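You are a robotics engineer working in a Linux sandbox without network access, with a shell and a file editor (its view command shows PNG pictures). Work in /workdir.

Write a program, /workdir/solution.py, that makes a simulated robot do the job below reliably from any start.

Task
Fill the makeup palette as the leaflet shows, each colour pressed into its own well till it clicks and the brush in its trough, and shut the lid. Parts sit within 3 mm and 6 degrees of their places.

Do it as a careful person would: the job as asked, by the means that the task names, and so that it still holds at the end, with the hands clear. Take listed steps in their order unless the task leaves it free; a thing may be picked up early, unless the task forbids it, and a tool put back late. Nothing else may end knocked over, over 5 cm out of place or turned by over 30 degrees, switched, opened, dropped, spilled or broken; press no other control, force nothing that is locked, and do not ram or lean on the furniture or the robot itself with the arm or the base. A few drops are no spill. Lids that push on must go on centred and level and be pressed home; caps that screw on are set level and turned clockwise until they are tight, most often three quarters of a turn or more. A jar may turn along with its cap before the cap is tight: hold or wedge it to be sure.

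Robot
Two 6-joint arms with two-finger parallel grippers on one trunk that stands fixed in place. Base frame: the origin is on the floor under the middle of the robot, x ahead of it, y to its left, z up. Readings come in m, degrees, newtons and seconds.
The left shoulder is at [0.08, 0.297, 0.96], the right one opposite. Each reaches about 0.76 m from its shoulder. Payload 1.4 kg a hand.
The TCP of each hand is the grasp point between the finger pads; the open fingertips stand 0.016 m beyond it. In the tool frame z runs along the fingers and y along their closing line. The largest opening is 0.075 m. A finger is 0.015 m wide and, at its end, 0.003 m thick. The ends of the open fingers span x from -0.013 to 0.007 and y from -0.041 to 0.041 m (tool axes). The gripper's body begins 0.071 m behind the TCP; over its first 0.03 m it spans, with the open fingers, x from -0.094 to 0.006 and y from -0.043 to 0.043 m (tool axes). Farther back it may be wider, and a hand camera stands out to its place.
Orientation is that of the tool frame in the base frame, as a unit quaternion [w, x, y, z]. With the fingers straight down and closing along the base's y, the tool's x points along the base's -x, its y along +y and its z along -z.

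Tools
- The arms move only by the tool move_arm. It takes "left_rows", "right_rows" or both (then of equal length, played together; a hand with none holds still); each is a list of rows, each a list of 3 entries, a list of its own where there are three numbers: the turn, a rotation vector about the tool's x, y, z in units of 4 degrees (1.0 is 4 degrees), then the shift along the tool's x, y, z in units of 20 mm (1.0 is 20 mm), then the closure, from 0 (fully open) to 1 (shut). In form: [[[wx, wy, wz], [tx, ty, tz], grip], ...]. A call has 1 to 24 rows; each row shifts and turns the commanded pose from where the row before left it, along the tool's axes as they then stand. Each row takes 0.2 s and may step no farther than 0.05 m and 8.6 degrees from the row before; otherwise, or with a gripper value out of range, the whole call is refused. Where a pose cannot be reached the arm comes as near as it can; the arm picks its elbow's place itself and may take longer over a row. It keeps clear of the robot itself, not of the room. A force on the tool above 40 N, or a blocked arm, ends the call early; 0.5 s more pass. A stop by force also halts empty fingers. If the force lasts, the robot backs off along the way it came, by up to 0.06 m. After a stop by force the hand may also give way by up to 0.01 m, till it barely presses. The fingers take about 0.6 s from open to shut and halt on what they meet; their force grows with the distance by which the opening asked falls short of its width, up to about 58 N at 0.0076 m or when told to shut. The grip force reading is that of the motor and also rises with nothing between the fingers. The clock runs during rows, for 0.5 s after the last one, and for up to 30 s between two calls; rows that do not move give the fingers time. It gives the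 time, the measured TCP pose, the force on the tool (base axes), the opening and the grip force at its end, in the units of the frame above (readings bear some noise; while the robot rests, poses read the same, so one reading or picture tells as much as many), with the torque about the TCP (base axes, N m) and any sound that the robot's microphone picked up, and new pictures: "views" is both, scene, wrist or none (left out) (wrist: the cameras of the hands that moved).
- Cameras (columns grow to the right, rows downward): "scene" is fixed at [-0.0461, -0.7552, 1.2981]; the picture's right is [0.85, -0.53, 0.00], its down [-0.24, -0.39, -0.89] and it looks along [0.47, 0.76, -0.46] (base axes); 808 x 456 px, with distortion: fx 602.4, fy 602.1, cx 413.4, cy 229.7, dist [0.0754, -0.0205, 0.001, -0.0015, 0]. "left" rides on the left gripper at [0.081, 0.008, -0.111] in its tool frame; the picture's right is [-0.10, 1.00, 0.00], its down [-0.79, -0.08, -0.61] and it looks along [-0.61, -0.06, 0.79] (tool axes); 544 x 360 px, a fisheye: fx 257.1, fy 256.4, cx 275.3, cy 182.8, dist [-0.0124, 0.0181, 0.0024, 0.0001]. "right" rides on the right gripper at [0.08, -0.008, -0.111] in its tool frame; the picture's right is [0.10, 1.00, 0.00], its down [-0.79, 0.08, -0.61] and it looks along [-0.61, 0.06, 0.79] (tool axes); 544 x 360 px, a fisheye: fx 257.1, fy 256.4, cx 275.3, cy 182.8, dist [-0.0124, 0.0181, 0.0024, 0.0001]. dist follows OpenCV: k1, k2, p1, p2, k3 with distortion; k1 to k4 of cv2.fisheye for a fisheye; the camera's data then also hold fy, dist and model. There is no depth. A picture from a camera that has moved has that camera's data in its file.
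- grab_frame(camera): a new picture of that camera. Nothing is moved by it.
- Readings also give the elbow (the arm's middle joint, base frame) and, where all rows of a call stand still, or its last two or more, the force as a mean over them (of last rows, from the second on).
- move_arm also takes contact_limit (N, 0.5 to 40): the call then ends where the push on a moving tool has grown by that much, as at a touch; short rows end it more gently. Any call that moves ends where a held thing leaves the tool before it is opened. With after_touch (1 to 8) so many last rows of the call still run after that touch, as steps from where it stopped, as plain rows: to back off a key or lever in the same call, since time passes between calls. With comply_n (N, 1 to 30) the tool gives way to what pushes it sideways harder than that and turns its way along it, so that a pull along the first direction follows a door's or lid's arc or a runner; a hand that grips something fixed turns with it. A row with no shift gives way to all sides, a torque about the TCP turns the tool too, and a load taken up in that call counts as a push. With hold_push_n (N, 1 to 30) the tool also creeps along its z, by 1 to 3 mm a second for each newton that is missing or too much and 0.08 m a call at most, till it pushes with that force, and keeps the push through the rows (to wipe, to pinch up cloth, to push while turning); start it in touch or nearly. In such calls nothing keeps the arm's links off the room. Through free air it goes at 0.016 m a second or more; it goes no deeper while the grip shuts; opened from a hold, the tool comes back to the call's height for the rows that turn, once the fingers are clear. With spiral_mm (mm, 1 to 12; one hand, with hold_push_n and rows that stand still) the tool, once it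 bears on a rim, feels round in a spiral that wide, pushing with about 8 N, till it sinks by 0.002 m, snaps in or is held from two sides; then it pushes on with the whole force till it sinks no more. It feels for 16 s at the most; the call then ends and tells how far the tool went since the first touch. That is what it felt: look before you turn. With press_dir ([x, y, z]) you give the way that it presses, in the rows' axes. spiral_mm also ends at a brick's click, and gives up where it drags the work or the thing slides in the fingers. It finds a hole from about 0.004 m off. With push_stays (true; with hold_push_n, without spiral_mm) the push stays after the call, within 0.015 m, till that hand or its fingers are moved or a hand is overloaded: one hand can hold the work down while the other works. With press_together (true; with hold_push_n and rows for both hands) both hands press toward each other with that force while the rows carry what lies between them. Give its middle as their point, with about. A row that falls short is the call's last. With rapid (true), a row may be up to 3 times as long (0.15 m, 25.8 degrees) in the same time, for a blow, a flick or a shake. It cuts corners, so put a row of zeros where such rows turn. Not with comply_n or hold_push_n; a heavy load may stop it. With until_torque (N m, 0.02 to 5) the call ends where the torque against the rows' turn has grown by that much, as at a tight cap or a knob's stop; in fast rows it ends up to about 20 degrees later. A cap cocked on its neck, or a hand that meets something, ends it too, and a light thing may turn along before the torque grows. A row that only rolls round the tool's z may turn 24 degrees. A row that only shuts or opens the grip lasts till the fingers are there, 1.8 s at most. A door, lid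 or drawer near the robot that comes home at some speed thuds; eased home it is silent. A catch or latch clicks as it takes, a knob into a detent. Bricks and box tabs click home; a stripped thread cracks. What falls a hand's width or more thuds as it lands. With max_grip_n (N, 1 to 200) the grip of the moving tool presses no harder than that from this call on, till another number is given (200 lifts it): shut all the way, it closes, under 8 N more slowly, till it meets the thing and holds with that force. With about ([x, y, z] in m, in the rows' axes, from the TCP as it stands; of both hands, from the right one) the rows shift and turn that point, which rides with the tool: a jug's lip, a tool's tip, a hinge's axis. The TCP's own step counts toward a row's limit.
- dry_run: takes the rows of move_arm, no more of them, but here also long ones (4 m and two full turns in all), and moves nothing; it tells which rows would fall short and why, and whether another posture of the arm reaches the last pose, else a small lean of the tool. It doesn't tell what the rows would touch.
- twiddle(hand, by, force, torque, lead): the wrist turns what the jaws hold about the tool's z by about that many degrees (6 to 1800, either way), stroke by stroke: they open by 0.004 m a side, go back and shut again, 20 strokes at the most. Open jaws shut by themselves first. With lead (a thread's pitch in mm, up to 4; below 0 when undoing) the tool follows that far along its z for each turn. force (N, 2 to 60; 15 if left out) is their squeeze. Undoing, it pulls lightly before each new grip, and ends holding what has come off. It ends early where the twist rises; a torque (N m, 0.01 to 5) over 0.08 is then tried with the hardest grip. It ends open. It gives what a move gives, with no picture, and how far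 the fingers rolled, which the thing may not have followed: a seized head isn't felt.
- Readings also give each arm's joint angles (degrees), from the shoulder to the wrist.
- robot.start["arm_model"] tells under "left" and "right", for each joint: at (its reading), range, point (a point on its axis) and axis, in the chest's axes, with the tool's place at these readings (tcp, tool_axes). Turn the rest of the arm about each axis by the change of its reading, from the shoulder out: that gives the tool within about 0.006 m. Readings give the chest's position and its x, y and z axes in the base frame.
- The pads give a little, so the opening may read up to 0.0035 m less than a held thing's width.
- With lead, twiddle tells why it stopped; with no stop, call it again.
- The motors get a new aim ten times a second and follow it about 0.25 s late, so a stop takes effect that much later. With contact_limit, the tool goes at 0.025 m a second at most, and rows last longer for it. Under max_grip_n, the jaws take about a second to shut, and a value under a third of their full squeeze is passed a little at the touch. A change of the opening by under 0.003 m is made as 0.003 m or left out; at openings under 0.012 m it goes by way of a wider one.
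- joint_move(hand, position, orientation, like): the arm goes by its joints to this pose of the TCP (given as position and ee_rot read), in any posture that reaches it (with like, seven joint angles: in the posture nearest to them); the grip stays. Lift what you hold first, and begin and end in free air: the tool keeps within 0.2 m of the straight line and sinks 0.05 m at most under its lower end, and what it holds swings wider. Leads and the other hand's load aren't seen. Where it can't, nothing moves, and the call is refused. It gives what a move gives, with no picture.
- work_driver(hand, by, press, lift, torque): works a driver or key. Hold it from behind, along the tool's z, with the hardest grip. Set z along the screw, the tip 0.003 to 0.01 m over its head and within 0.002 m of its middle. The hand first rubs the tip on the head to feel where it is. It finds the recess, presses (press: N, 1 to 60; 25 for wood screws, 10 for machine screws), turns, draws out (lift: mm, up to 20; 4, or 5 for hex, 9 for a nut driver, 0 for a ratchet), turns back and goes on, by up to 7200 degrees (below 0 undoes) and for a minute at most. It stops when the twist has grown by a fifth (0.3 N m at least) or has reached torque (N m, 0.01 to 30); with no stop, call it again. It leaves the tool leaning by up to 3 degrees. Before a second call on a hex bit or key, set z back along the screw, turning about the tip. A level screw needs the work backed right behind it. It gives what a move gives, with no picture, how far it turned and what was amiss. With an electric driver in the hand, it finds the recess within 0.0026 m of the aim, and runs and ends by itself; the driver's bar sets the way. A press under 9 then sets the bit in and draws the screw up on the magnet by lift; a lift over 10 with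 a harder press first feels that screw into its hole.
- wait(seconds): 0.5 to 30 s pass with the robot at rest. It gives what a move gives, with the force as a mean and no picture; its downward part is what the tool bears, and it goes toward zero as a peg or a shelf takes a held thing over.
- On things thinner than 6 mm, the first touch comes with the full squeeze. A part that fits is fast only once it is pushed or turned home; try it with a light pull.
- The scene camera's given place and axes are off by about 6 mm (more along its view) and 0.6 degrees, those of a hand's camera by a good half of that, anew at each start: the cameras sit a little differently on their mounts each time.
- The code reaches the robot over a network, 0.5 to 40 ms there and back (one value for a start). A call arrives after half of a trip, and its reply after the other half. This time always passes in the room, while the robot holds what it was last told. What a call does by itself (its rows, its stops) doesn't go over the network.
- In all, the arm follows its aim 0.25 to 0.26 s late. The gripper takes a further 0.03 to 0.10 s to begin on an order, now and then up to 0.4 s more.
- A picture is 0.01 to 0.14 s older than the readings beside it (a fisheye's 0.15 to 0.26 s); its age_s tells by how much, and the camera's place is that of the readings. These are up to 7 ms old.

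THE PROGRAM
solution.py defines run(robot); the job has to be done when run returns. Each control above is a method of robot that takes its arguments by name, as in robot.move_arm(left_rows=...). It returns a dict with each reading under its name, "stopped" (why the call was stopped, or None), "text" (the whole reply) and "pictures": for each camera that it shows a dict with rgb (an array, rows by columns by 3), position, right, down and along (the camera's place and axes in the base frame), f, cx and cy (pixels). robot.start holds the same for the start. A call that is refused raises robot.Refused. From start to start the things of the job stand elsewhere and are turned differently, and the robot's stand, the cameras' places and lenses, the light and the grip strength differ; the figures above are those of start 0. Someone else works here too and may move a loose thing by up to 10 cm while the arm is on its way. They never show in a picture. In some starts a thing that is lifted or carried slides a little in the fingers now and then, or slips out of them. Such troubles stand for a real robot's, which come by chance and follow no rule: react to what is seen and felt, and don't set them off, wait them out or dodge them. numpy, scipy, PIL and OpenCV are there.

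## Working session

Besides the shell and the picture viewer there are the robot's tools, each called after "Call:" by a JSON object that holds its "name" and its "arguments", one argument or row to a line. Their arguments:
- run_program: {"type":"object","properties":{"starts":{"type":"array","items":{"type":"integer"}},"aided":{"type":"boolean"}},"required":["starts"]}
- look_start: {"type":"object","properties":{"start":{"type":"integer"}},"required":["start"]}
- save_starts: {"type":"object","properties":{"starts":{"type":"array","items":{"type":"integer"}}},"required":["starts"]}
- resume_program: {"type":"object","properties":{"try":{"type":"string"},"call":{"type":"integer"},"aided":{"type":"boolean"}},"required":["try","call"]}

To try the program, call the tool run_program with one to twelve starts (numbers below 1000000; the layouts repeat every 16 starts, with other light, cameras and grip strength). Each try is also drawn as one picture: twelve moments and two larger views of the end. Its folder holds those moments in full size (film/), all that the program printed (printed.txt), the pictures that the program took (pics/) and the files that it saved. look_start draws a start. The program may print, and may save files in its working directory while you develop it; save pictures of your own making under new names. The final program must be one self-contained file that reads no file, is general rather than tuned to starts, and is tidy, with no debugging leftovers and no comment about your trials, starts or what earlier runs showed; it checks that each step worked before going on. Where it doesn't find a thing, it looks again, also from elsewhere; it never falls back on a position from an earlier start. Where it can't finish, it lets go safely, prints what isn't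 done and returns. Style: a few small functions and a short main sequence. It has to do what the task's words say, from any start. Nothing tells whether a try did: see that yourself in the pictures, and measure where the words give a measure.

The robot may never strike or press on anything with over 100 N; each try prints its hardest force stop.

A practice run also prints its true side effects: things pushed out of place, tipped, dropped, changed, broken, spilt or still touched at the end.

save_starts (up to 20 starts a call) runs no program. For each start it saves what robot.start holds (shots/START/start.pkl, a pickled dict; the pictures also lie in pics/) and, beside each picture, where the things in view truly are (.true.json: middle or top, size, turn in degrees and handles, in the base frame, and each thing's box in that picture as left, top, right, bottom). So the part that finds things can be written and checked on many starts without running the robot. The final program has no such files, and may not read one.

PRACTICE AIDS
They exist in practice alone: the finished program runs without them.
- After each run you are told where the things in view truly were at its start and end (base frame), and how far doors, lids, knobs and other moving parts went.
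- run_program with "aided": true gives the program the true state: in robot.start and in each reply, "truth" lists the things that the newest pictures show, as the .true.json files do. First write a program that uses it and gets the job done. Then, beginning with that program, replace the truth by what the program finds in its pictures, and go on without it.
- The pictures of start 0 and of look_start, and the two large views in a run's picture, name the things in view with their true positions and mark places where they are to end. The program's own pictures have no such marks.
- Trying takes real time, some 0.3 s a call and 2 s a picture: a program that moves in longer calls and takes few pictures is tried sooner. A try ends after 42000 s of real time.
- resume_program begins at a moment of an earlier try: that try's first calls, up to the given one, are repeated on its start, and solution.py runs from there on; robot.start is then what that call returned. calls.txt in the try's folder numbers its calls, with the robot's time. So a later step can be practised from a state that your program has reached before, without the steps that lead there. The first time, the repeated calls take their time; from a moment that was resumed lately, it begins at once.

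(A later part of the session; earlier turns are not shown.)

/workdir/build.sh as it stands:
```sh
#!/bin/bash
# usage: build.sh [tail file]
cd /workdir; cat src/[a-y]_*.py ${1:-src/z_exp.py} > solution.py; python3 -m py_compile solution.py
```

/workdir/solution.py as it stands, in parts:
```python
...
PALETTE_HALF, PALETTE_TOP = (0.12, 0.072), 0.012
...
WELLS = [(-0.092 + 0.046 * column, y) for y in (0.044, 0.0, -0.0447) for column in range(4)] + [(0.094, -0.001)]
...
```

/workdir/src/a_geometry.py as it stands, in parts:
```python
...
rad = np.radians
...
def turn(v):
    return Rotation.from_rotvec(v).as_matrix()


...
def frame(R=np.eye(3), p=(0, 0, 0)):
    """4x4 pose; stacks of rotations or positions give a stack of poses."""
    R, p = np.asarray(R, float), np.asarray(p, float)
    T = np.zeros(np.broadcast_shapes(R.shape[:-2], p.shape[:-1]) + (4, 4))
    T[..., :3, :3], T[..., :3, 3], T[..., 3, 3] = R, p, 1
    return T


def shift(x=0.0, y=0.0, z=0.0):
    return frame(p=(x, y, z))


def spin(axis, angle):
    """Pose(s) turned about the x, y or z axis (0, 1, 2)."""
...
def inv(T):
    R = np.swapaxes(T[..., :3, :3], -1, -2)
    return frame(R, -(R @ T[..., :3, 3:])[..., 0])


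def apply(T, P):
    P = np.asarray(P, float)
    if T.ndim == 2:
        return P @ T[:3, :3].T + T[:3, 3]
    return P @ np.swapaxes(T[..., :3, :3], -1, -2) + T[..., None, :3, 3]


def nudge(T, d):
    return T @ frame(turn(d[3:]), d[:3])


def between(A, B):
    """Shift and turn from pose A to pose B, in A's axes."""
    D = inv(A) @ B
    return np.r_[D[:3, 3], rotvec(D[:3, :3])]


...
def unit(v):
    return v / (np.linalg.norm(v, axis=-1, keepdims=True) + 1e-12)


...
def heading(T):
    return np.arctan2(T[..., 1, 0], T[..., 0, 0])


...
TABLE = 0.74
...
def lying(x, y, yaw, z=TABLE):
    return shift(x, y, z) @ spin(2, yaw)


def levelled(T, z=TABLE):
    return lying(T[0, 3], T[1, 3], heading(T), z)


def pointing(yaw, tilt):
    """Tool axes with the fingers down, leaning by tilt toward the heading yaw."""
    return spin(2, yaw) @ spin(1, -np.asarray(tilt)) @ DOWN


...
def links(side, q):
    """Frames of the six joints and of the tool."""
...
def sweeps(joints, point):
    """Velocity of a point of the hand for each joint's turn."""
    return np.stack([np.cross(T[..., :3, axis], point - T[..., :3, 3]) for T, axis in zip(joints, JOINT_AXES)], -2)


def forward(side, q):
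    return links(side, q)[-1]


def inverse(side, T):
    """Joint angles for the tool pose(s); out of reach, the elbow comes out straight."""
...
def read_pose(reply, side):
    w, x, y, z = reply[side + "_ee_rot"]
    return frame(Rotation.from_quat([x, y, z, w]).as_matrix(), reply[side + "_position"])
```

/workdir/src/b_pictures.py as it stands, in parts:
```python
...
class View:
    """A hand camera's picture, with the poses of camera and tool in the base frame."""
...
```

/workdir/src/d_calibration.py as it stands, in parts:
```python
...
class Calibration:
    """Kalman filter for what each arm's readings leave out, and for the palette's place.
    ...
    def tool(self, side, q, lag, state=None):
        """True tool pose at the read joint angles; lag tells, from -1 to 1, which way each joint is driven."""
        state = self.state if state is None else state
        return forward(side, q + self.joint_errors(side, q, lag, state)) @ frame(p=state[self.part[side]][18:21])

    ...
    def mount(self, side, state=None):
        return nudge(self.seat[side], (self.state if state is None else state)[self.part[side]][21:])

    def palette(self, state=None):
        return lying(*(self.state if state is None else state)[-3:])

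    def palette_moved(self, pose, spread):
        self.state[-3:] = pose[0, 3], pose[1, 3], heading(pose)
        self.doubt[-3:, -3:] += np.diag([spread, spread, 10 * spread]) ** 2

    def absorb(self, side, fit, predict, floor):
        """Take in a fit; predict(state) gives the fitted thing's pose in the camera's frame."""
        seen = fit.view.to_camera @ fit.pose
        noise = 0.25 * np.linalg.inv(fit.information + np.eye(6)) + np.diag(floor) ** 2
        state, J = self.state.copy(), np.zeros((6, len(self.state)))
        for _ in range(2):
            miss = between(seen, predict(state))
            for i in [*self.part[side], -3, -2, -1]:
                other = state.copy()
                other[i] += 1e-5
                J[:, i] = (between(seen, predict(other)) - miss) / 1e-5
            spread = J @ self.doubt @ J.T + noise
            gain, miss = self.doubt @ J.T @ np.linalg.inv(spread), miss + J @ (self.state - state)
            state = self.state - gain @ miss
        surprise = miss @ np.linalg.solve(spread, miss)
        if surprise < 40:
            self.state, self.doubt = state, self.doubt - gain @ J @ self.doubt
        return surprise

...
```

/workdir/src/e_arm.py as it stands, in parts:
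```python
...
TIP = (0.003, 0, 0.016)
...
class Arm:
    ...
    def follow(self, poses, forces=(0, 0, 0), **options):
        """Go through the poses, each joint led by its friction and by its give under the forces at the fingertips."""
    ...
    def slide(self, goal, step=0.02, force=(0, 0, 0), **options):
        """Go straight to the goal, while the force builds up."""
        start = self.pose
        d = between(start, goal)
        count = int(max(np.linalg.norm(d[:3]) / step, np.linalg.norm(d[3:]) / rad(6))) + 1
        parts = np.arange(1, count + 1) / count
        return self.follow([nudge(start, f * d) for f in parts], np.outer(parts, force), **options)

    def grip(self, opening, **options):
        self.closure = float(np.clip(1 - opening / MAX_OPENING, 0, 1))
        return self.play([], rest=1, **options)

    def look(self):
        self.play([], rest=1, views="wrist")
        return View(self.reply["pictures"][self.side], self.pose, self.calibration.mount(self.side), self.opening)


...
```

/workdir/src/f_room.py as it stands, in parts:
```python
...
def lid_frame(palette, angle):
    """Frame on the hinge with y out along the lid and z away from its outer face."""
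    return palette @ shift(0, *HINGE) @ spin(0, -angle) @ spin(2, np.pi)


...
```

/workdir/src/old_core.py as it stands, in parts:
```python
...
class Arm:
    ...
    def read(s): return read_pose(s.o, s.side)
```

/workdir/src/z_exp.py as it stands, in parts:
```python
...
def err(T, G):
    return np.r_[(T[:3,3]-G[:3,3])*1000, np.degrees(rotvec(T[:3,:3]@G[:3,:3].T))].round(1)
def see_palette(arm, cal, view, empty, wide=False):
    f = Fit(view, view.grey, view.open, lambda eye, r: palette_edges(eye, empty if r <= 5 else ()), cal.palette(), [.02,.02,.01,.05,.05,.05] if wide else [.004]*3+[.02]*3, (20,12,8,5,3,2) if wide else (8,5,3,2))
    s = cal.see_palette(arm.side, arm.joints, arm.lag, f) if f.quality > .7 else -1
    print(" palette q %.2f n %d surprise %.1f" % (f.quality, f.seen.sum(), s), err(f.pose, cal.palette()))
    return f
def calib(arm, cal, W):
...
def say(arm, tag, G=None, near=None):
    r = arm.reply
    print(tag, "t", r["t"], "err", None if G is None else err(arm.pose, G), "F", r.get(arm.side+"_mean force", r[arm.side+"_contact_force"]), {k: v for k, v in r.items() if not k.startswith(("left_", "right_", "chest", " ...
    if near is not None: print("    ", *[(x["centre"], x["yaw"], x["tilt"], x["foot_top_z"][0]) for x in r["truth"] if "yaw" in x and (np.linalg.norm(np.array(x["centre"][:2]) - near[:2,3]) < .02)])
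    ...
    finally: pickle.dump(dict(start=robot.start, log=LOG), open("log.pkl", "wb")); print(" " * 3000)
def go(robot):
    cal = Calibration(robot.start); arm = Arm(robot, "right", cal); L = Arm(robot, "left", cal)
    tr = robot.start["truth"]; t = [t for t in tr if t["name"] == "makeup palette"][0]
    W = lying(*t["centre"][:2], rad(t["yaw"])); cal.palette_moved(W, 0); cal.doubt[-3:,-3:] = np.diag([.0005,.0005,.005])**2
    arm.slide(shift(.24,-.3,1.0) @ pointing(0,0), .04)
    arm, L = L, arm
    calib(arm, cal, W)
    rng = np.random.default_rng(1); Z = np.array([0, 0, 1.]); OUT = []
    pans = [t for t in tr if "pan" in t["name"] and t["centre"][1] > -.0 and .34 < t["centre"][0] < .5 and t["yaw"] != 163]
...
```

View /workdir/v/a.png

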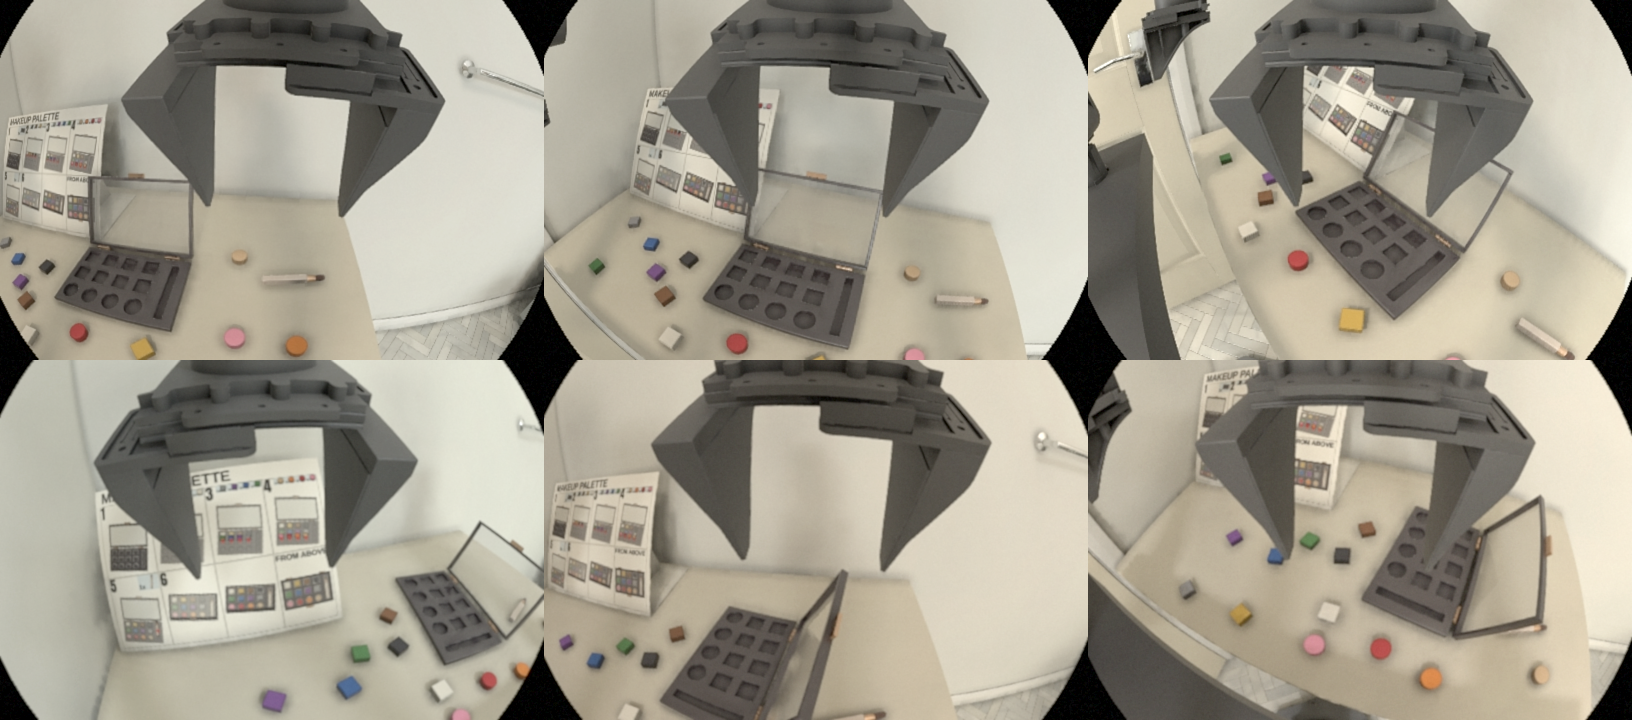

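```bash
cd /workdir && python3 - <<'EOF'
s=open('src/z_exp.py').read()
open('src/z_help.py','w').write(s[:s.index('def go(robot):')])
EOF
cat > src/z_exp2.py <<'EOF'
Z = np.array([0, 0, 1.])
def T_(arm, name):
    return [{k: v for k, v in t.items() if k in ("centre","yaw","tilt","now","handles","foot_top_z")} for t in arm.reply["truth"] if t["name"] == name]
def touch(arm, G, tag=""):
    arm.slide(shift(z=.006) @ G, .008); base = arm.reply[arm.side + "_contact_force"][2]
    for d in (.002, .005, .008, .011, .014):
        arm.slide(shift(z=-d) @ G, .004); f = arm.reply[arm.side + "_contact_force"][2]
        if f - base > 1.5: break
    print(tag, "touch base %.1f f %.1f d %.0f" % (base, f, d * 1000), err(arm.pose, G))
def go(robot):
    cal = Calibration(robot.start); arm = Arm(robot, "right", cal); L = Arm(robot, "left", cal)
    tr = robot.start["truth"]; t = [t for t in tr if t["name"] == "makeup palette"][0]
    W = lying(*t["centre"][:2], rad(t["yaw"])); cal.palette_moved(W, 0); cal.doubt[-3:,-3:] = np.diag([.0005,.0005,.005])**2
    L.slide(shift(.24,.3,1.0) @ pointing(0,0), .04)
    calib(arm, cal, W)
    # drag
    g = shift(.023, 0, .006) @ pointing(np.pi/2, rad(18)) @ frame(p=-np.array(TIP))
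    arm.slide(shift(-.02, 0, .05) @ W @ g); arm.grip(.043); see_palette(arm, cal, arm.look(), range(13)); W = cal.palette()
    touch(arm, W @ g); dz = (arm.pose @ inv(g))[2, 3] - TABLE
    arm.slide(shift(z=dz + .001) @ W @ g); arm.grip(0, max_grip_n=30); arm.look(); print("pinch", arm.opening, T_(arm, "makeup palette"))
    g2 = inv(W) @ arm.pose
    W2 = lying(W[0,3] + .0, W[1,3] - .06, heading(W) + rad(8))
    arm.slide(W2 @ g2, .01, (0, 0, -.5)); arm.look(); say(arm, "dragged", W2 @ g2); print(W2[:2,3], np.degrees(heading(W2)), T_(arm, "makeup palette"), (arm.pose @ inv(g2))[:3,3])
    W2 = levelled(arm.pose @ inv(g2)); arm.slide(arm.pose); arm.grip(.04); arm.slide(shift(-.02, 0, .06) @ arm.pose); cal.palette_moved(W2, .005)
    see_palette(arm, cal, arm.look(), range(13), True); print(T_(arm, "makeup palette"), T_(arm, "palette lid"))
    # brush
    t = [t for t in tr if t["name"] == "palette brush"][0]
    X = lying(*t["centre"][:2], rad(t["yaw"])); g = pointing(0, rad(20)) @ frame(p=-np.array(TIP))
    arm.slide(shift(z=.12) @ arm.pose); arm.slide(shift(z=.08) @ X @ g); arm.grip(.04); arm.look(); print(T_(arm, "palette brush"))
    t = T_(arm, "palette brush")[0]; X = lying(*t["centre"][:2], rad(t["yaw"]))
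    touch(arm, X @ g); z0 = (arm.pose @ inv(g))[2, 3]; arm.look(); extra = 0
    for i in range(5):
        arm.slide(shift(z=z0 - TABLE + .005 + extra) @ X @ g, .004); h = (arm.pose @ inv(g))[2, 3] - z0
        if abs(h - .005) < .0012: break
        extra = (.005 - h) / 2
    arm.grip(0, max_grip_n=30); arm.look(); print("grip h", h, arm.opening, T_(arm, "palette brush"))
    t = T_(arm, "palette brush")[0]; held = inv(arm.pose) @ lying(*t["centre"][:2], rad(t["yaw"]), z0)
    arm.slide(shift(z=.05) @ arm.pose); W = cal.palette() @ shift(*WELLS[12], PALETTE_TOP) @ spin(2, np.pi/2)
    arm.slide(shift(-.04, 0, .04) @ W @ inv(held)); see_palette(arm, cal, arm.look(), range(12)); W = cal.palette() @ shift(*WELLS[12], PALETTE_TOP) @ spin(2, np.pi/2)
    print(T_(arm, "palette brush"), (arm.pose @ held)[:3,3])
    touch(arm, W @ shift(-.012) @ inv(held)); W[2, 3] = (arm.pose @ held)[2, 3]; arm.look(); print(T_(arm, "palette brush")); arm.slide(shift(z=.015) @ arm.pose)
    u = np.array([-1., 0, 0]); c = .055; U = W[:3,:3] @ u
    def tipped(back, z, angle): return W @ frame(p=(c - back) * u + [0, 0, z]) @ frame(turn(rad(angle) * np.cross([0,0,1], u))) @ frame(p=-c * u) @ inv(held)
    def where(): return (inv(W) @ arm.pose @ held @ frame(p=c * u))[:3,3] * 1000 - c * u * 1000
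    lean, back = 10, .007; F = np.array([.2, .4, .6, .8, 1])
    arm.slide(tipped(back, .012, lean), .01); touch(arm, tipped(back, -.004, lean)); print(where())
    arm.follow([tipped(back - (back + .002) * f, -.005, lean) for f in F], [1.5 * f * U - .6 * Z for f in F]); print(where())
    arm.follow([tipped(0, -.005, lean * (1 - f)) for f in F] + [tipped(0, -.005, 0)] * 2, [1 * U - (.7 + f) * Z for f in F] + [-3 * Z] * 2, rest=1, views="wrist"); print(where(), T_(arm, "palette brush"), T_(arm, "makeup palette"))
    arm.slide(arm.pose); arm.grip(.025); arm.slide(shift(z=.03) @ arm.pose); arm.grip(0); arm.look(); print(T_(arm, "palette brush"))
    G = W @ shift(z=.006) @ g; touch(arm, G); G = arm.pose
    for f in (8, 16, 25):
        arm.slide(G, force=-f * Z); say(arm, "press", G)
    arm.slide(G); arm.slide(shift(-.03, 0, .05) @ G); arm.look(); print(T_(arm, "palette brush"))
EOF
cat src/z_help.py src/z_exp2.py > /tmp/tail.py; ./build.sh /tmp/tail.py
```

```text
(no output)
```

Call:
{"name": "run_program", "arguments": {
  "starts": [16],
  "aided": true
}}

```text
start 16: the program ran to its end; ended at 85 s after 69 calls; force stops 1, the hardest at 40 N; side effects: none; picture: runs/015_start16/film.png
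truly, at the start (base frame, m): makeup palette middle [0.466, 0.014, 0.746], turned -89.0 degrees; palette brush middle [0.523, -0.289, 0.746], turned -85.0 degrees; eye shadow pan middle [0.306, 0.136, 0.746], turned 91.0 degrees; eye shadow pan middle [0.356, -0.075, 0.746], turned -134.0 degrees; eye shadow pan middle [0.364, 0.197, 0.746], turned 163.0 degrees; eye shadow pan middle [0.454, 0.21, 0.746], turned 171.0 degrees; eye shadow pan middle [0.332, 0.384, 0.746], turned 87.0 degrees; eye shadow pan middle [0.447, 0.315, 0.746], turned 110.0 degrees; eye shadow pan middle [0.396, 0.249, 0.746], turned -3.0 degrees; eye shadow pan middle [0.478, 0.415, 0.746], turned 37.0 degrees; blush pan middle [0.401, -0.203, 0.746], turned -2.0 degrees; blush pan middle [0.349, 0.042, 0.746], turned -143.0 degrees; blush pan middle [0.394, -0.29, 0.746], turned -48.0 degrees; blush pan middle [0.569, -0.188, 0.746], turned -78.0 degrees; door lever middle [0.139, 0.622, 1.021], turned to -0.0 degrees (shut 0.0, open 40.0); palette lid middle [0.585, 0.017, 0.814], turned to 118.0 degrees (shut 0.0, open 118.0)
truly, at the end (base frame, m): makeup palette middle [0.465, -0.022, 0.746], turned -80.0 degrees; palette brush middle [0.481, -0.115, 0.755], turned 11.0 degrees; eye shadow pan middle [0.306, 0.136, 0.746], turned 91.0 degrees; eye shadow pan middle [0.356, -0.075, 0.746], turned -134.0 degrees; eye shadow pan middle [0.364, 0.197, 0.746], turned 163.0 degrees; eye shadow pan middle [0.454, 0.21, 0.746], turned 171.0 degrees; eye shadow pan middle [0.332, 0.384, 0.746], turned 87.0 degrees; eye shadow pan middle [0.447, 0.315, 0.746], turned 110.0 degrees; eye shadow pan middle [0.396, 0.249, 0.746], turned -3.0 degrees; eye shadow pan middle [0.478, 0.415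, 0.746], turned 37.0 degrees; blush pan middle [0.401, -0.203, 0.746], turned -2.0 degrees; blush pan middle [0.349, 0.042, 0.746], turned -143.0 degrees; blush pan middle [0.394, -0.29, 0.746], turned -48.0 degrees; blush pan middle [0.569, -0.188, 0.746], turned -78.0 degrees; palette lid middle [0.582, -0.001, 0.814], turned to 118.0 degrees (shut 0.0, open 118.0); door lever middle [0.139, 0.622, 1.021], turned to -0.0 degrees (shut 0.0, open 40.0)
truly, parts that move: door lever turns from 0 (shut) to 40 (open) degrees: -0 at the start, -0 to -0 on the way, -0 at the end; palette lid turns from 0 (shut) to 118 (open) degrees: 118 at the start, 118 to 118 on the way, 118 at the end
```

```bash
cd /workdir && grep -v '^ *$' runs/015_start16/printed.txt | cut -c1-330 | tail -n +6; ls runs/015_start16/pics | grep png | tr '\n' ' '
```

```text
 palette q 0.87 n 407 surprise 4.8 [-1.9  1.6  0.5  0.3  0.3 -0.1]
 touch base 0.8 f 2.4 d 5 [-0.2  0.9 -4.9  0.1 -0.3 -0.1]
pinch 0.0167 [{'centre': [0.466, 0.015, 0.746], 'yaw': -89.0, 'tilt': 0, 'foot_top_z': [0.74, 0.752]}]
dragged t 29.9 err [-0.9 20.8 -0.8  3.7 -0.4  0.6] F [4.04, 6.06, -2.1] 
[ 0.47 -0.05] -80.84186847067312 [{'centre': [0.465, -0.022, 0.746], 'yaw': -80.0, 'tilt': 0, 'foot_top_z': [0.74, 0.752]}] [ 0.47 -0.02  0.74]
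 palette q 0.84 n 411 surprise 0.2 [-0.   0.1  0.2  0.   0.  -0. ]
[{'centre': [0.465, -0.022, 0.746], 'yaw': -80.0, 'tilt': 0, 'foot_top_z': [0.74, 0.752]}] [{'centre': [0.582, -0.001, 0.814], 'handles': [[0.618, 0.005, 0.881]], 'now': 118.0}]
[{'centre': [0.523, -0.289, 0.746], 'yaw': -85.0, 'tilt': 0, 'foot_top_z': [0.74, 0.753]}]
 touch base 1.3 f 4.4 d 11 [ 1.3 -1.3 -6.2  0.2 -0.4 -0.2]
grip h 0.003935466140348676 0.012 [{'centre': [0.526, -0.289, 0.747], 'yaw': -85.0, 'tilt': 0, 'foot_top_z': [0.74, 0.753]}]
 palette q 0.90 n 371 surprise 1.7 [-0.5  0.1 -0.5 -0.1  0.3  0.1]
[{'centre': [0.44, -0.118, 0.802], 'yaw': 9.0, 'tilt': 1, 'foot_top_z': [0.795, 0.809]}] [ 0.44 -0.12  0.79]
 touch base 1.7 f 3.6 d 8 [-0.8  1.6 -6.1  0.   0.2 -0.1]
[{'centre': [0.469, -0.118, 0.759], 'yaw': 10.0, 'tilt': 1, 'foot_top_z': [0.752, 0.766]}]
 touch base 2.7 f 4.7 d 2 [ 0.7 -1.1  3.6  0.1  0.  -0.3]
[ 7.48 -0.91 -0.41]
[ 6.2  -0.91 -1.53]
[ 0.58 -1.12 -0.32] [{'centre': [0.483, -0.118, 0.759], 'yaw': 10.0, 'tilt': 2, 'foot_top_z': [0.751, 0.768]}] [{'centre': [0.465, -0.022, 0.746], 'yaw': -80.0, 'tilt': 0, 'foot_top_z': [0.74, 0.752]}]
[{'centre': [0.483, -0.116, 0.755], 'yaw': 10.0, 'tilt': 34, 'foot_top_z': [0.746, 0.764]}]
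 touch base 2.5 f 5.6 d 5 [ 3.2  3.6  2.8  0.9 -0.7  0.3]
press t 80.0 err [-1.7  2.6 -1.1  0.2  0.2  0.2] F [1.2, 0.9, 6.4] 
press t 81.0 err [-2.6  7.5 -6.9  1.4  0.4  0.8] F [-0.6, -0.2, 0.0] {'stops so far': '1, the hardest at 40 N', 'stopped in row 1 (right hand)': 'the force on the tool passed its limit at 40 N (the readings are from after the stop); the commanded pose is now the measured one'}
press t 81.7 err [-5.2  6.2 -9.1  1.1  1.1  0.9] F [-2.2, -0.7, 8.5] {'stops so far': '1, the hardest at 40 N'}
[{'centre': [0.481, -0.115, 0.755], 'yaw': 11.0, 'tilt': 64, 'foot_top_z': [0.746, 0.763]}]
000_left.png 000_right.png 000_scene.png 003_right.png 006_right.png 008_right.png 011_right.png 013_right.png 017_right.png 024_right.png 027_right.png 032_right.png 037_right.png 044_right.png 050_right.png 054_right.png 059_right.png 067_right.png 073_right.png 083_right.png 
```

```bash
cd /workdir
python3 - <<'EOF'
s=open('src/d_calibration.py').read()
a=s.index("    def absorb(")
s=s[:a]+'''    def absorb(self, side, miss_at, noise):
        """Take in a measurement, unless it is far off; miss_at(state) tells how a state differs from it."""
        state, J = self.state.copy(), np.zeros((len(noise), len(self.state)))
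        for _ in range(2):
            miss = miss_at(state)
            for i in [*self.part[side], -3, -2, -1]:
                other = state.copy()
                other[i] += 1e-5
                J[:, i] = (miss_at(other) - miss) / 1e-5
            spread = J @ self.doubt @ J.T + noise
            gain, miss = self.doubt @ J.T @ np.linalg.inv(spread), miss + J @ (self.state - state)
            state = self.state - gain @ miss
        surprise = miss @ np.linalg.solve(spread, miss)
        if surprise < 40:
            self.state, self.doubt = state, self.doubt - gain @ J @ self.doubt
        return surprise

    def absorb_fit(self, side, fit, predict, floor):
        """predict(state) gives the fitted thing's pose in the camera's frame."""
        seen = fit.view.to_camera @ fit.pose
        noise = 0.25 * np.linalg.inv(fit.information + np.eye(6)) + np.diag(floor) ** 2
        return self.absorb(side, lambda x: between(seen, predict(x)), noise)

    def see_fingers(self, side, fit):
        return self.absorb_fit(side, fit, lambda x: inv(self.mount(side, x)), [0.0007] * 3 + [0.01] * 3)

    def see_palette(self, side, q, lag, fit):
        def predict(x):
            return inv(self.tool(side, q, lag, x) @ self.mount(side, x)) @ self.palette(x)
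        return self.absorb_fit(side, fit, predict, [0.0007] * 3 + [0.007, 0.007, 0.003])

    def feel(self, side, q, lag, points, height):
        """The lowest of these points of the tool rests on a face of known height."""
        def miss(x):
            return apply(self.tool(side, q, lag, x), points)[:, 2].min(keepdims=True) - height
        return self.absorb(side, miss, np.array([[0.001 ** 2]]))


'''
open('src/d_calibration.py','w').write(s)
EOF
cat > src/e_arm.py <<'EOF'
# ---------------------------------------------------------------- moving an arm

FRICTION = rad([0.28, 0.78, 0.5, 0.45, 0.47, 0.39])
STIFFNESS = np.array([80, 80, 80, 18, 15, 10])
TIP = np.array([0.003, 0, 0.016])
UP = np.array([0.0, 0, 1])
MAX_OPENING = 0.075


class Trouble(Exception):
    """A step did not go as it should."""


class Arm:
    def __init__(self, robot, side, calibration):
        self.robot, self.side, self.calibration = robot, side, calibration
        self.reply, self.closure, self.heard = robot.start, 0.0, ""
        self.command, self.adrift = read_pose(robot.start, side), False

    @property
    def joints(self):
        return inverse(self.side, read_pose(self.reply, self.side))

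    @property
    def lag(self):
        return np.tanh((inverse(self.side, self.command) - self.joints) / 0.002)

    @property
    def pose(self):
        return self.calibration.tool(self.side, self.joints, self.lag)

    @property
    def opening(self):
        return self.reply[self.side + "_opening"]

    @property
    def support(self):
        return self.reply[self.side + "_contact_force"][2]

    @property
    def fingertips(self):
        return np.array([[x, s * self.opening / 2, TIP[2]] for x in (-0.001, 0.007) for s in (1, -1)])

    def play(self, joint_path, step=0.04, rest=0, **options):
        """Command the joint angles of the path one after the other, in rows of at most step metres."""
        rows = []
        for q in joint_path:
            goal = forward(self.side, q)
            d = between(self.command, goal)
            count = int(max(np.linalg.norm(d[:3]) / step, np.linalg.norm(d[3:]) / rad(8))) + 1
            for left in range(count, 0, -1):
                d = between(self.command, goal) / left
                rows.append([(d[3:] / rad(4)).tolist(), (d[:3] / 0.02).tolist(), self.closure])
                self.command = nudge(self.command, d)
        rows += [[[0, 0, 0], [0, 0, 0], self.closure]] * rest
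        for first in range(0, len(rows), 24):
            self.reply = self.robot.move_arm(**{self.side + "_rows": rows[first:first + 24]}, **options)
            LOG.append(dict(side=self.side, cmd=self.command, o=self.reply, kw=options))
            self.heard += self.reply.get("heard", "")
            cut = self.reply["stopped"] or next((key for key in self.reply if "out of reach" in key), None)
            if cut:
                self.command, self.adrift = read_pose(self.reply, self.side), True
                raise Trouble(cut)

    def follow(self, poses, forces=(0, 0, 0), **options):
        """Go through the poses, each joint led by its friction and by its give under the forces at the fingertips."""
        path, before = [], self.joints
        for T, force in zip(poses, np.broadcast_to(forces, (len(poses), 3))):
            q = self.calibration.joints(self.side, T)
            *joints, tool = links(self.side, q)
            give = sweeps(joints, apply(tool, TIP)) @ force / STIFFNESS
            path.append(q + give + FRICTION * np.tanh((q - before) / rad(0.15)))
            before = q
        self.play(path, **options)

    def slide(self, goal, step=0.02, force=(0, 0, 0), **options):
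        """Go straight to the goal, while the force builds up."""
        start = self.pose
        d = between(start, goal)
        count = int(max(np.linalg.norm(d[:3]) / step, np.linalg.norm(d[3:]) / rad(6))) + 1
        parts = np.arange(1, count + 1) / count
        self.follow([nudge(start, f * d) for f in parts], np.outer(parts, force), **options)

    def lift(self, height):
        self.slide(shift(z=height) @ self.pose, 0.01)

    def touch(self, goal, above=0.008):
        """Sink toward the goal till something bears the tool; gives how far below the goal it had to aim."""
        self.slide(shift(z=above) @ goal, 0.008)
        free = min(self.support, 3.5)
        for below in np.arange(0.001, 0.025, 0.003):
            self.slide(shift(z=-below) @ goal, 0.004)
            if self.support > free + 1.6:
                return below
        raise Trouble("felt nothing")

    def feel(self, points, height):
        return self.calibration.feel(self.side, self.joints, self.lag, points, height)

    def grip(self, opening, **options):
        self.closure = float(np.clip(1 - opening / MAX_OPENING, 0, 1))
        self.play([], rest=1, **options)

    def find_command(self):
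        """After a stop, set the commanded pose anew; the hand has to be in free air."""
        if self.adrift:
            self.command, self.adrift = read_pose(self.reply, self.side), False
            x, y, z, w = Rotation.from_matrix(self.command[:3, :3]).as_quat()
            self.reply = self.robot.joint_move(hand=self.side, position=self.command[:3, 3].tolist(),
                                               orientation=[w, x, y, z])

    def look(self):
        self.play([], rest=1, views="wrist")
        return View(self.reply["pictures"][self.side], self.pose, self.calibration.mount(self.side), self.opening)


LOG = []
EOF
cat > src/z_exp2.py <<'EOF'
def T_(arm, name):
    return [{k: v for k, v in t.items() if k in ("centre","yaw","tilt","now","handles","foot_top_z")} for t in arm.reply["truth"] if t["name"] == name]
CORNER = {"square": (0.014, 0.014), "round": (0.0106, 0.0106), "brush": (0.055, 0.0065)}
SLOPE = {"square": (14, 14), "round": (14, 14), "brush": (4, 24)}
def tipped(shape, way, back, lean):
    corner, slope = np.r_[np.multiply(way, CORNER[shape]), 0], rad(np.multiply(way, SLOPE[shape]))
    return frame(turn(lean * np.array([-slope[1], slope[0], 0])), corner - back * np.r_[way, 0]) @ frame(p=-corner)
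def go(robot):
    cal = Calibration(robot.start); arm = Arm(robot, "right", cal); L = Arm(robot, "left", cal)
    tr = robot.start["truth"]; t = [t for t in tr if t["name"] == "makeup palette"][0]
    W = lying(*t["centre"][:2], rad(t["yaw"])); cal.palette_moved(W, 0); cal.doubt[-3:,-3:] = np.diag([.0005,.0005,.005])**2
    L.slide(shift(.24,.3,1.0) @ pointing(0,0), .04)
    calib(arm, cal, W); rng = np.random.default_rng(2)
    for shape, name, k, tilt, op in (("round", "blush pan", 11, 15, .05), ("brush", "palette brush", 12, 20, .04)):
        t = [t for t in tr if t["name"] == name][0]
        X = lying(*t["centre"][:2], rad(t["yaw"])); g = pointing(0, rad(tilt)) @ frame(p=-TIP)
        arm.slide(shift(z=.08) @ arm.pose); arm.slide(shift(z=.08) @ X @ g); arm.grip(op); arm.look()
        t = min(T_(arm, name), key=lambda t: np.linalg.norm(t["centre"][:2] - X[:2, 3])); X = lying(*t["centre"][:2], rad(t["yaw"]) * (shape == "brush"))
        d = arm.touch(X @ g); low = lambda: apply(arm.pose, arm.fingertips)[:, 2].min() - TABLE
        print("touch", d, low(), arm.feel(arm.fingertips, TABLE), low()); z0 = low(); extra = 0
        for i in range(5):
            arm.slide(shift(z=z0 + .008 + extra) @ X @ g, .004); h = low() - z0; print("  h %.1f" % (h * 1000), end="")
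            if abs(h - .007) < .0012: break
            extra = (.007 - h) / 2
        arm.grip(0, max_grip_n=30); arm.look(); t = min(T_(arm, name), key=lambda t: np.linalg.norm(t["centre"][:2] - X[:2, 3])); print("grip", arm.opening, t)
        held = inv(arm.pose) @ lying(*t["centre"][:2], heading(X), TABLE + z0)
        arm.lift(.04)
        def true():
            x = max(T_(arm, name), key=lambda x: x["centre"][2]); p = T_(arm, "makeup palette")[0]
            return x, lying(*p["centre"][:2], rad(p["yaw"])) @ shift(*WELLS[k], PALETTE_TOP) @ spin(2, np.pi/2)
        W = cal.palette() @ shift(*WELLS[k], PALETTE_TOP) @ spin(2, np.pi/2)
        for trial in range(13):
            if trial % 4 == 0:
                arm.slide(shift(-.01, 0, .025) @ W @ inv(held)); f = see_palette(arm, cal, arm.look(), range(13)); W = cal.palette() @ shift(*WELLS[k], PALETTE_TOP) @ spin(2, np.pi/2)
                x, W2 = true(); print("  believed - true (rel. well)", (apply(inv(W) @ arm.pose @ held, (0, 0, .0065)) - apply(inv(W2), x["centre"])) * 1000)
                d = arm.touch(W @ shift(-.008) @ inv(held)); z = (arm.pose @ held)[2, 3]; print("  ref", d, z, arm.feel(held[None, :3, 3], TABLE + PALETTE_TOP)); rim = (arm.pose @ held)[2, 3]; arm.lift(.015)
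                W = cal.palette() @ shift(*WELLS[k], PALETTE_TOP) @ spin(2, np.pi/2); W[2, 3] = rim
            a = rng.uniform(0, 6.28); G = W @ shift(*(.0015 * np.array([np.cos(a), np.sin(a)]) * (trial < 12))) @ spin(2, rad(rng.normal(0, .6)) * (trial < 12))
            way = [(-1, -1), (-1, 1), (1, 1), (1, -1)][trial % 4]; U = G[:3, :3] @ unit(np.r_[way, 0.]); back = .006 if shape != "brush" else .005
            at = lambda back, lean, z=0: shift(z=z) @ G @ tipped(shape, way, back, lean) @ inv(held)
            c = np.r_[np.multiply(way, CORNER[shape]), 0]; where = lambda: (apply(inv(W) @ arm.pose @ held, c) - c) * 1000
            arm.slide(at(back, 1, .012), .01); d = arm.touch(at(back, 1, -.003), .009) + .003; w1 = where(); F = np.linspace(.2, 1, 5)
            arm.follow([at(back - (back + .0015) * f, 1, -d) for f in F], np.outer(F, 2.3 * U)); w2 = where()
            arm.follow([at(0, 1 - f, -d) for f in F] + [at(0, 0, -d)] * 2, [2 * U - f * UP for f in F] + [-2.5 * UP] * 2, rest=1, views="wrist"); w3 = where()
            x, W2 = true(); print(shape, way, "d %.0f" % (d * 1000), w1.round(1), w2.round(1), w3.round(1), "mid %.1f" % (((arm.pose @ held)[2, 3] - rim) * 1000), "true", (apply(inv(W2), x["centre"]) * 1000).round(0), x["tilt"])
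            if trial < 12: arm.slide(arm.pose); arm.lift(.02)
        arm.slide(arm.pose); arm.grip(arm.opening + .012); arm.lift(.03); arm.grip(0); arm.look(); print(true()[0])
        G = W @ shift(z=.007) @ g; arm.touch(G); G = arm.pose
        try:
            for f in (8, 12, 16, 20, 24):
                arm.follow([G] * 2, [-(f - 2) * UP, -f * UP]); say(arm, "press", G)
        except Trouble as e: print(e)
        arm.follow([G] * 2, [-8 * UP, 0 * UP]); arm.lift(.04); arm.find_command(); arm.look(); print(true()[0])
    # lid
    P = cal.palette(); R = pointing(rad(25), rad(28)) @ frame(p=-TIP)
    def on_lid(x, r, angle, z=.014): return frame(p=apply(lid_frame(P, rad(angle)), (x, r, z))) @ R
    arm.slide(shift(.4, -.15, .98) @ R); arm.slide(shift(z=.07) @ on_lid(-.06, .125, 135)); arm.slide(on_lid(-.06, .125, 135)); arm.look()
    for a0 in range(135, 10, -20):
        arm.follow([on_lid(-.06, .125, a) for a in np.arange(a0 - 5, a0 - 21, -5) if a >= 5], rest=1, views="wrist"); say(arm, "lid %d" % (a0 - 20), on_lid(-.06, .125, max(a0 - 20, 5))); print(T_(arm, "palette lid"))
    arm.lift(.02); G = on_lid(0, .135, 0); arm.slide(shift(z=.035) @ G); print(arm.touch(G, .02), apply(arm.pose, arm.fingertips)[:, 2].min()); G = arm.pose; arm.look(); print(T_(arm, "palette lid"))
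    for f in (4, 8, 12, 16, 20, 24):
        arm.follow([G] * 2, [-(f - 2) * UP, -f * UP], views="wrist"); say(arm, "press", G); print(T_(arm, "palette lid"), apply(arm.pose, arm.fingertips)[:, 2].min())
    arm.follow([G] * 2, [-8 * UP, 0 * UP]); arm.lift(.1); arm.look(); print(T_(arm, "palette lid"))
EOF
cat src/z_help.py src/z_exp2.py > /tmp/tail.py; ./build.sh /tmp/tail.py
```

```text
(no output)
```

Call:
{"name": "run_program", "arguments": {
  "starts": [16],
  "aided": true
}}

```text
start 16: the program ran to its end; ended at 445 s after 374 calls; force stops 0; side effects: none; picture: runs/016_start16/film.png
truly, at the start (base frame, m): makeup palette middle [0.466, 0.014, 0.746], turned -89.0 degrees; palette brush middle [0.523, -0.289, 0.746], turned -85.0 degrees; eye shadow pan middle [0.306, 0.136, 0.746], turned 91.0 degrees; eye shadow pan middle [0.356, -0.075, 0.746], turned -134.0 degrees; eye shadow pan middle [0.364, 0.197, 0.746], turned 163.0 degrees; eye shadow pan middle [0.454, 0.21, 0.746], turned 171.0 degrees; eye shadow pan middle [0.332, 0.384, 0.746], turned 87.0 degrees; eye shadow pan middle [0.447, 0.315, 0.746], turned 110.0 degrees; eye shadow pan middle [0.396, 0.249, 0.746], turned -3.0 degrees; eye shadow pan middle [0.478, 0.415, 0.746], turned 37.0 degrees; blush pan middle [0.401, -0.203, 0.746], turned -2.0 degrees; blush pan middle [0.349, 0.042, 0.746], turned -143.0 degrees; blush pan middle [0.394, -0.29, 0.746], turned -48.0 degrees; blush pan middle [0.569, -0.188, 0.746], turned -78.0 degrees; door lever middle [0.139, 0.622, 1.021], turned to -0.0 degrees (shut 0.0, open 40.0); palette lid middle [0.585, 0.017, 0.814], turned to 118.0 degrees (shut 0.0, open 118.0)
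truly, at the end (base frame, m): makeup palette middle [0.465, 0.01, 0.746], turned -88.0 degrees; palette brush middle [0.479, -0.083, 0.756], turned 1.0 degrees; eye shadow pan middle [0.306, 0.136, 0.746], turned 91.0 degrees; eye shadow pan middle [0.356, -0.075, 0.746], turned -134.0 degrees; eye shadow pan middle [0.364, 0.197, 0.746], turned 163.0 degrees; eye shadow pan middle [0.454, 0.21, 0.746], turned 171.0 degrees; eye shadow pan middle [0.332, 0.384, 0.746], turned 87.0 degrees; eye shadow pan middle [0.447, 0.315, 0.746], turned 110.0 degrees; eye shadow pan middle [0.396, 0.249, 0.746], turned -3.0 degrees; eye shadow pan middle [0.478, 0.415, 0.746], turned 37.0 degrees; blush pan middle [0.423, -0.038, 0.752], turned 0.0 degrees; blush pan middle [0.349, 0.042, 0.746], turned -143.0 degrees; blush pan middle [0.394, -0.29, 0.746], turned -48.0 degrees; blush pan middle [0.569, -0.188, 0.746], turned -78.0 degrees; palette lid middle [0.584, 0.015, 0.814], turned to 118.0 degrees (shut 0.0, open 118.0); door lever middle [0.139, 0.622, 1.021], turned to -0.0 degrees (shut 0.0, open 40.0)
truly, parts that move: door lever turns from 0 (shut) to 40 (open) degrees: -0 at the start, -0 to -0 on the way, -0 at the end; palette lid turns from 0 (shut) to 118 (open) degrees: 118 at the start, 118 to 118 on the way, 118 at the end
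```

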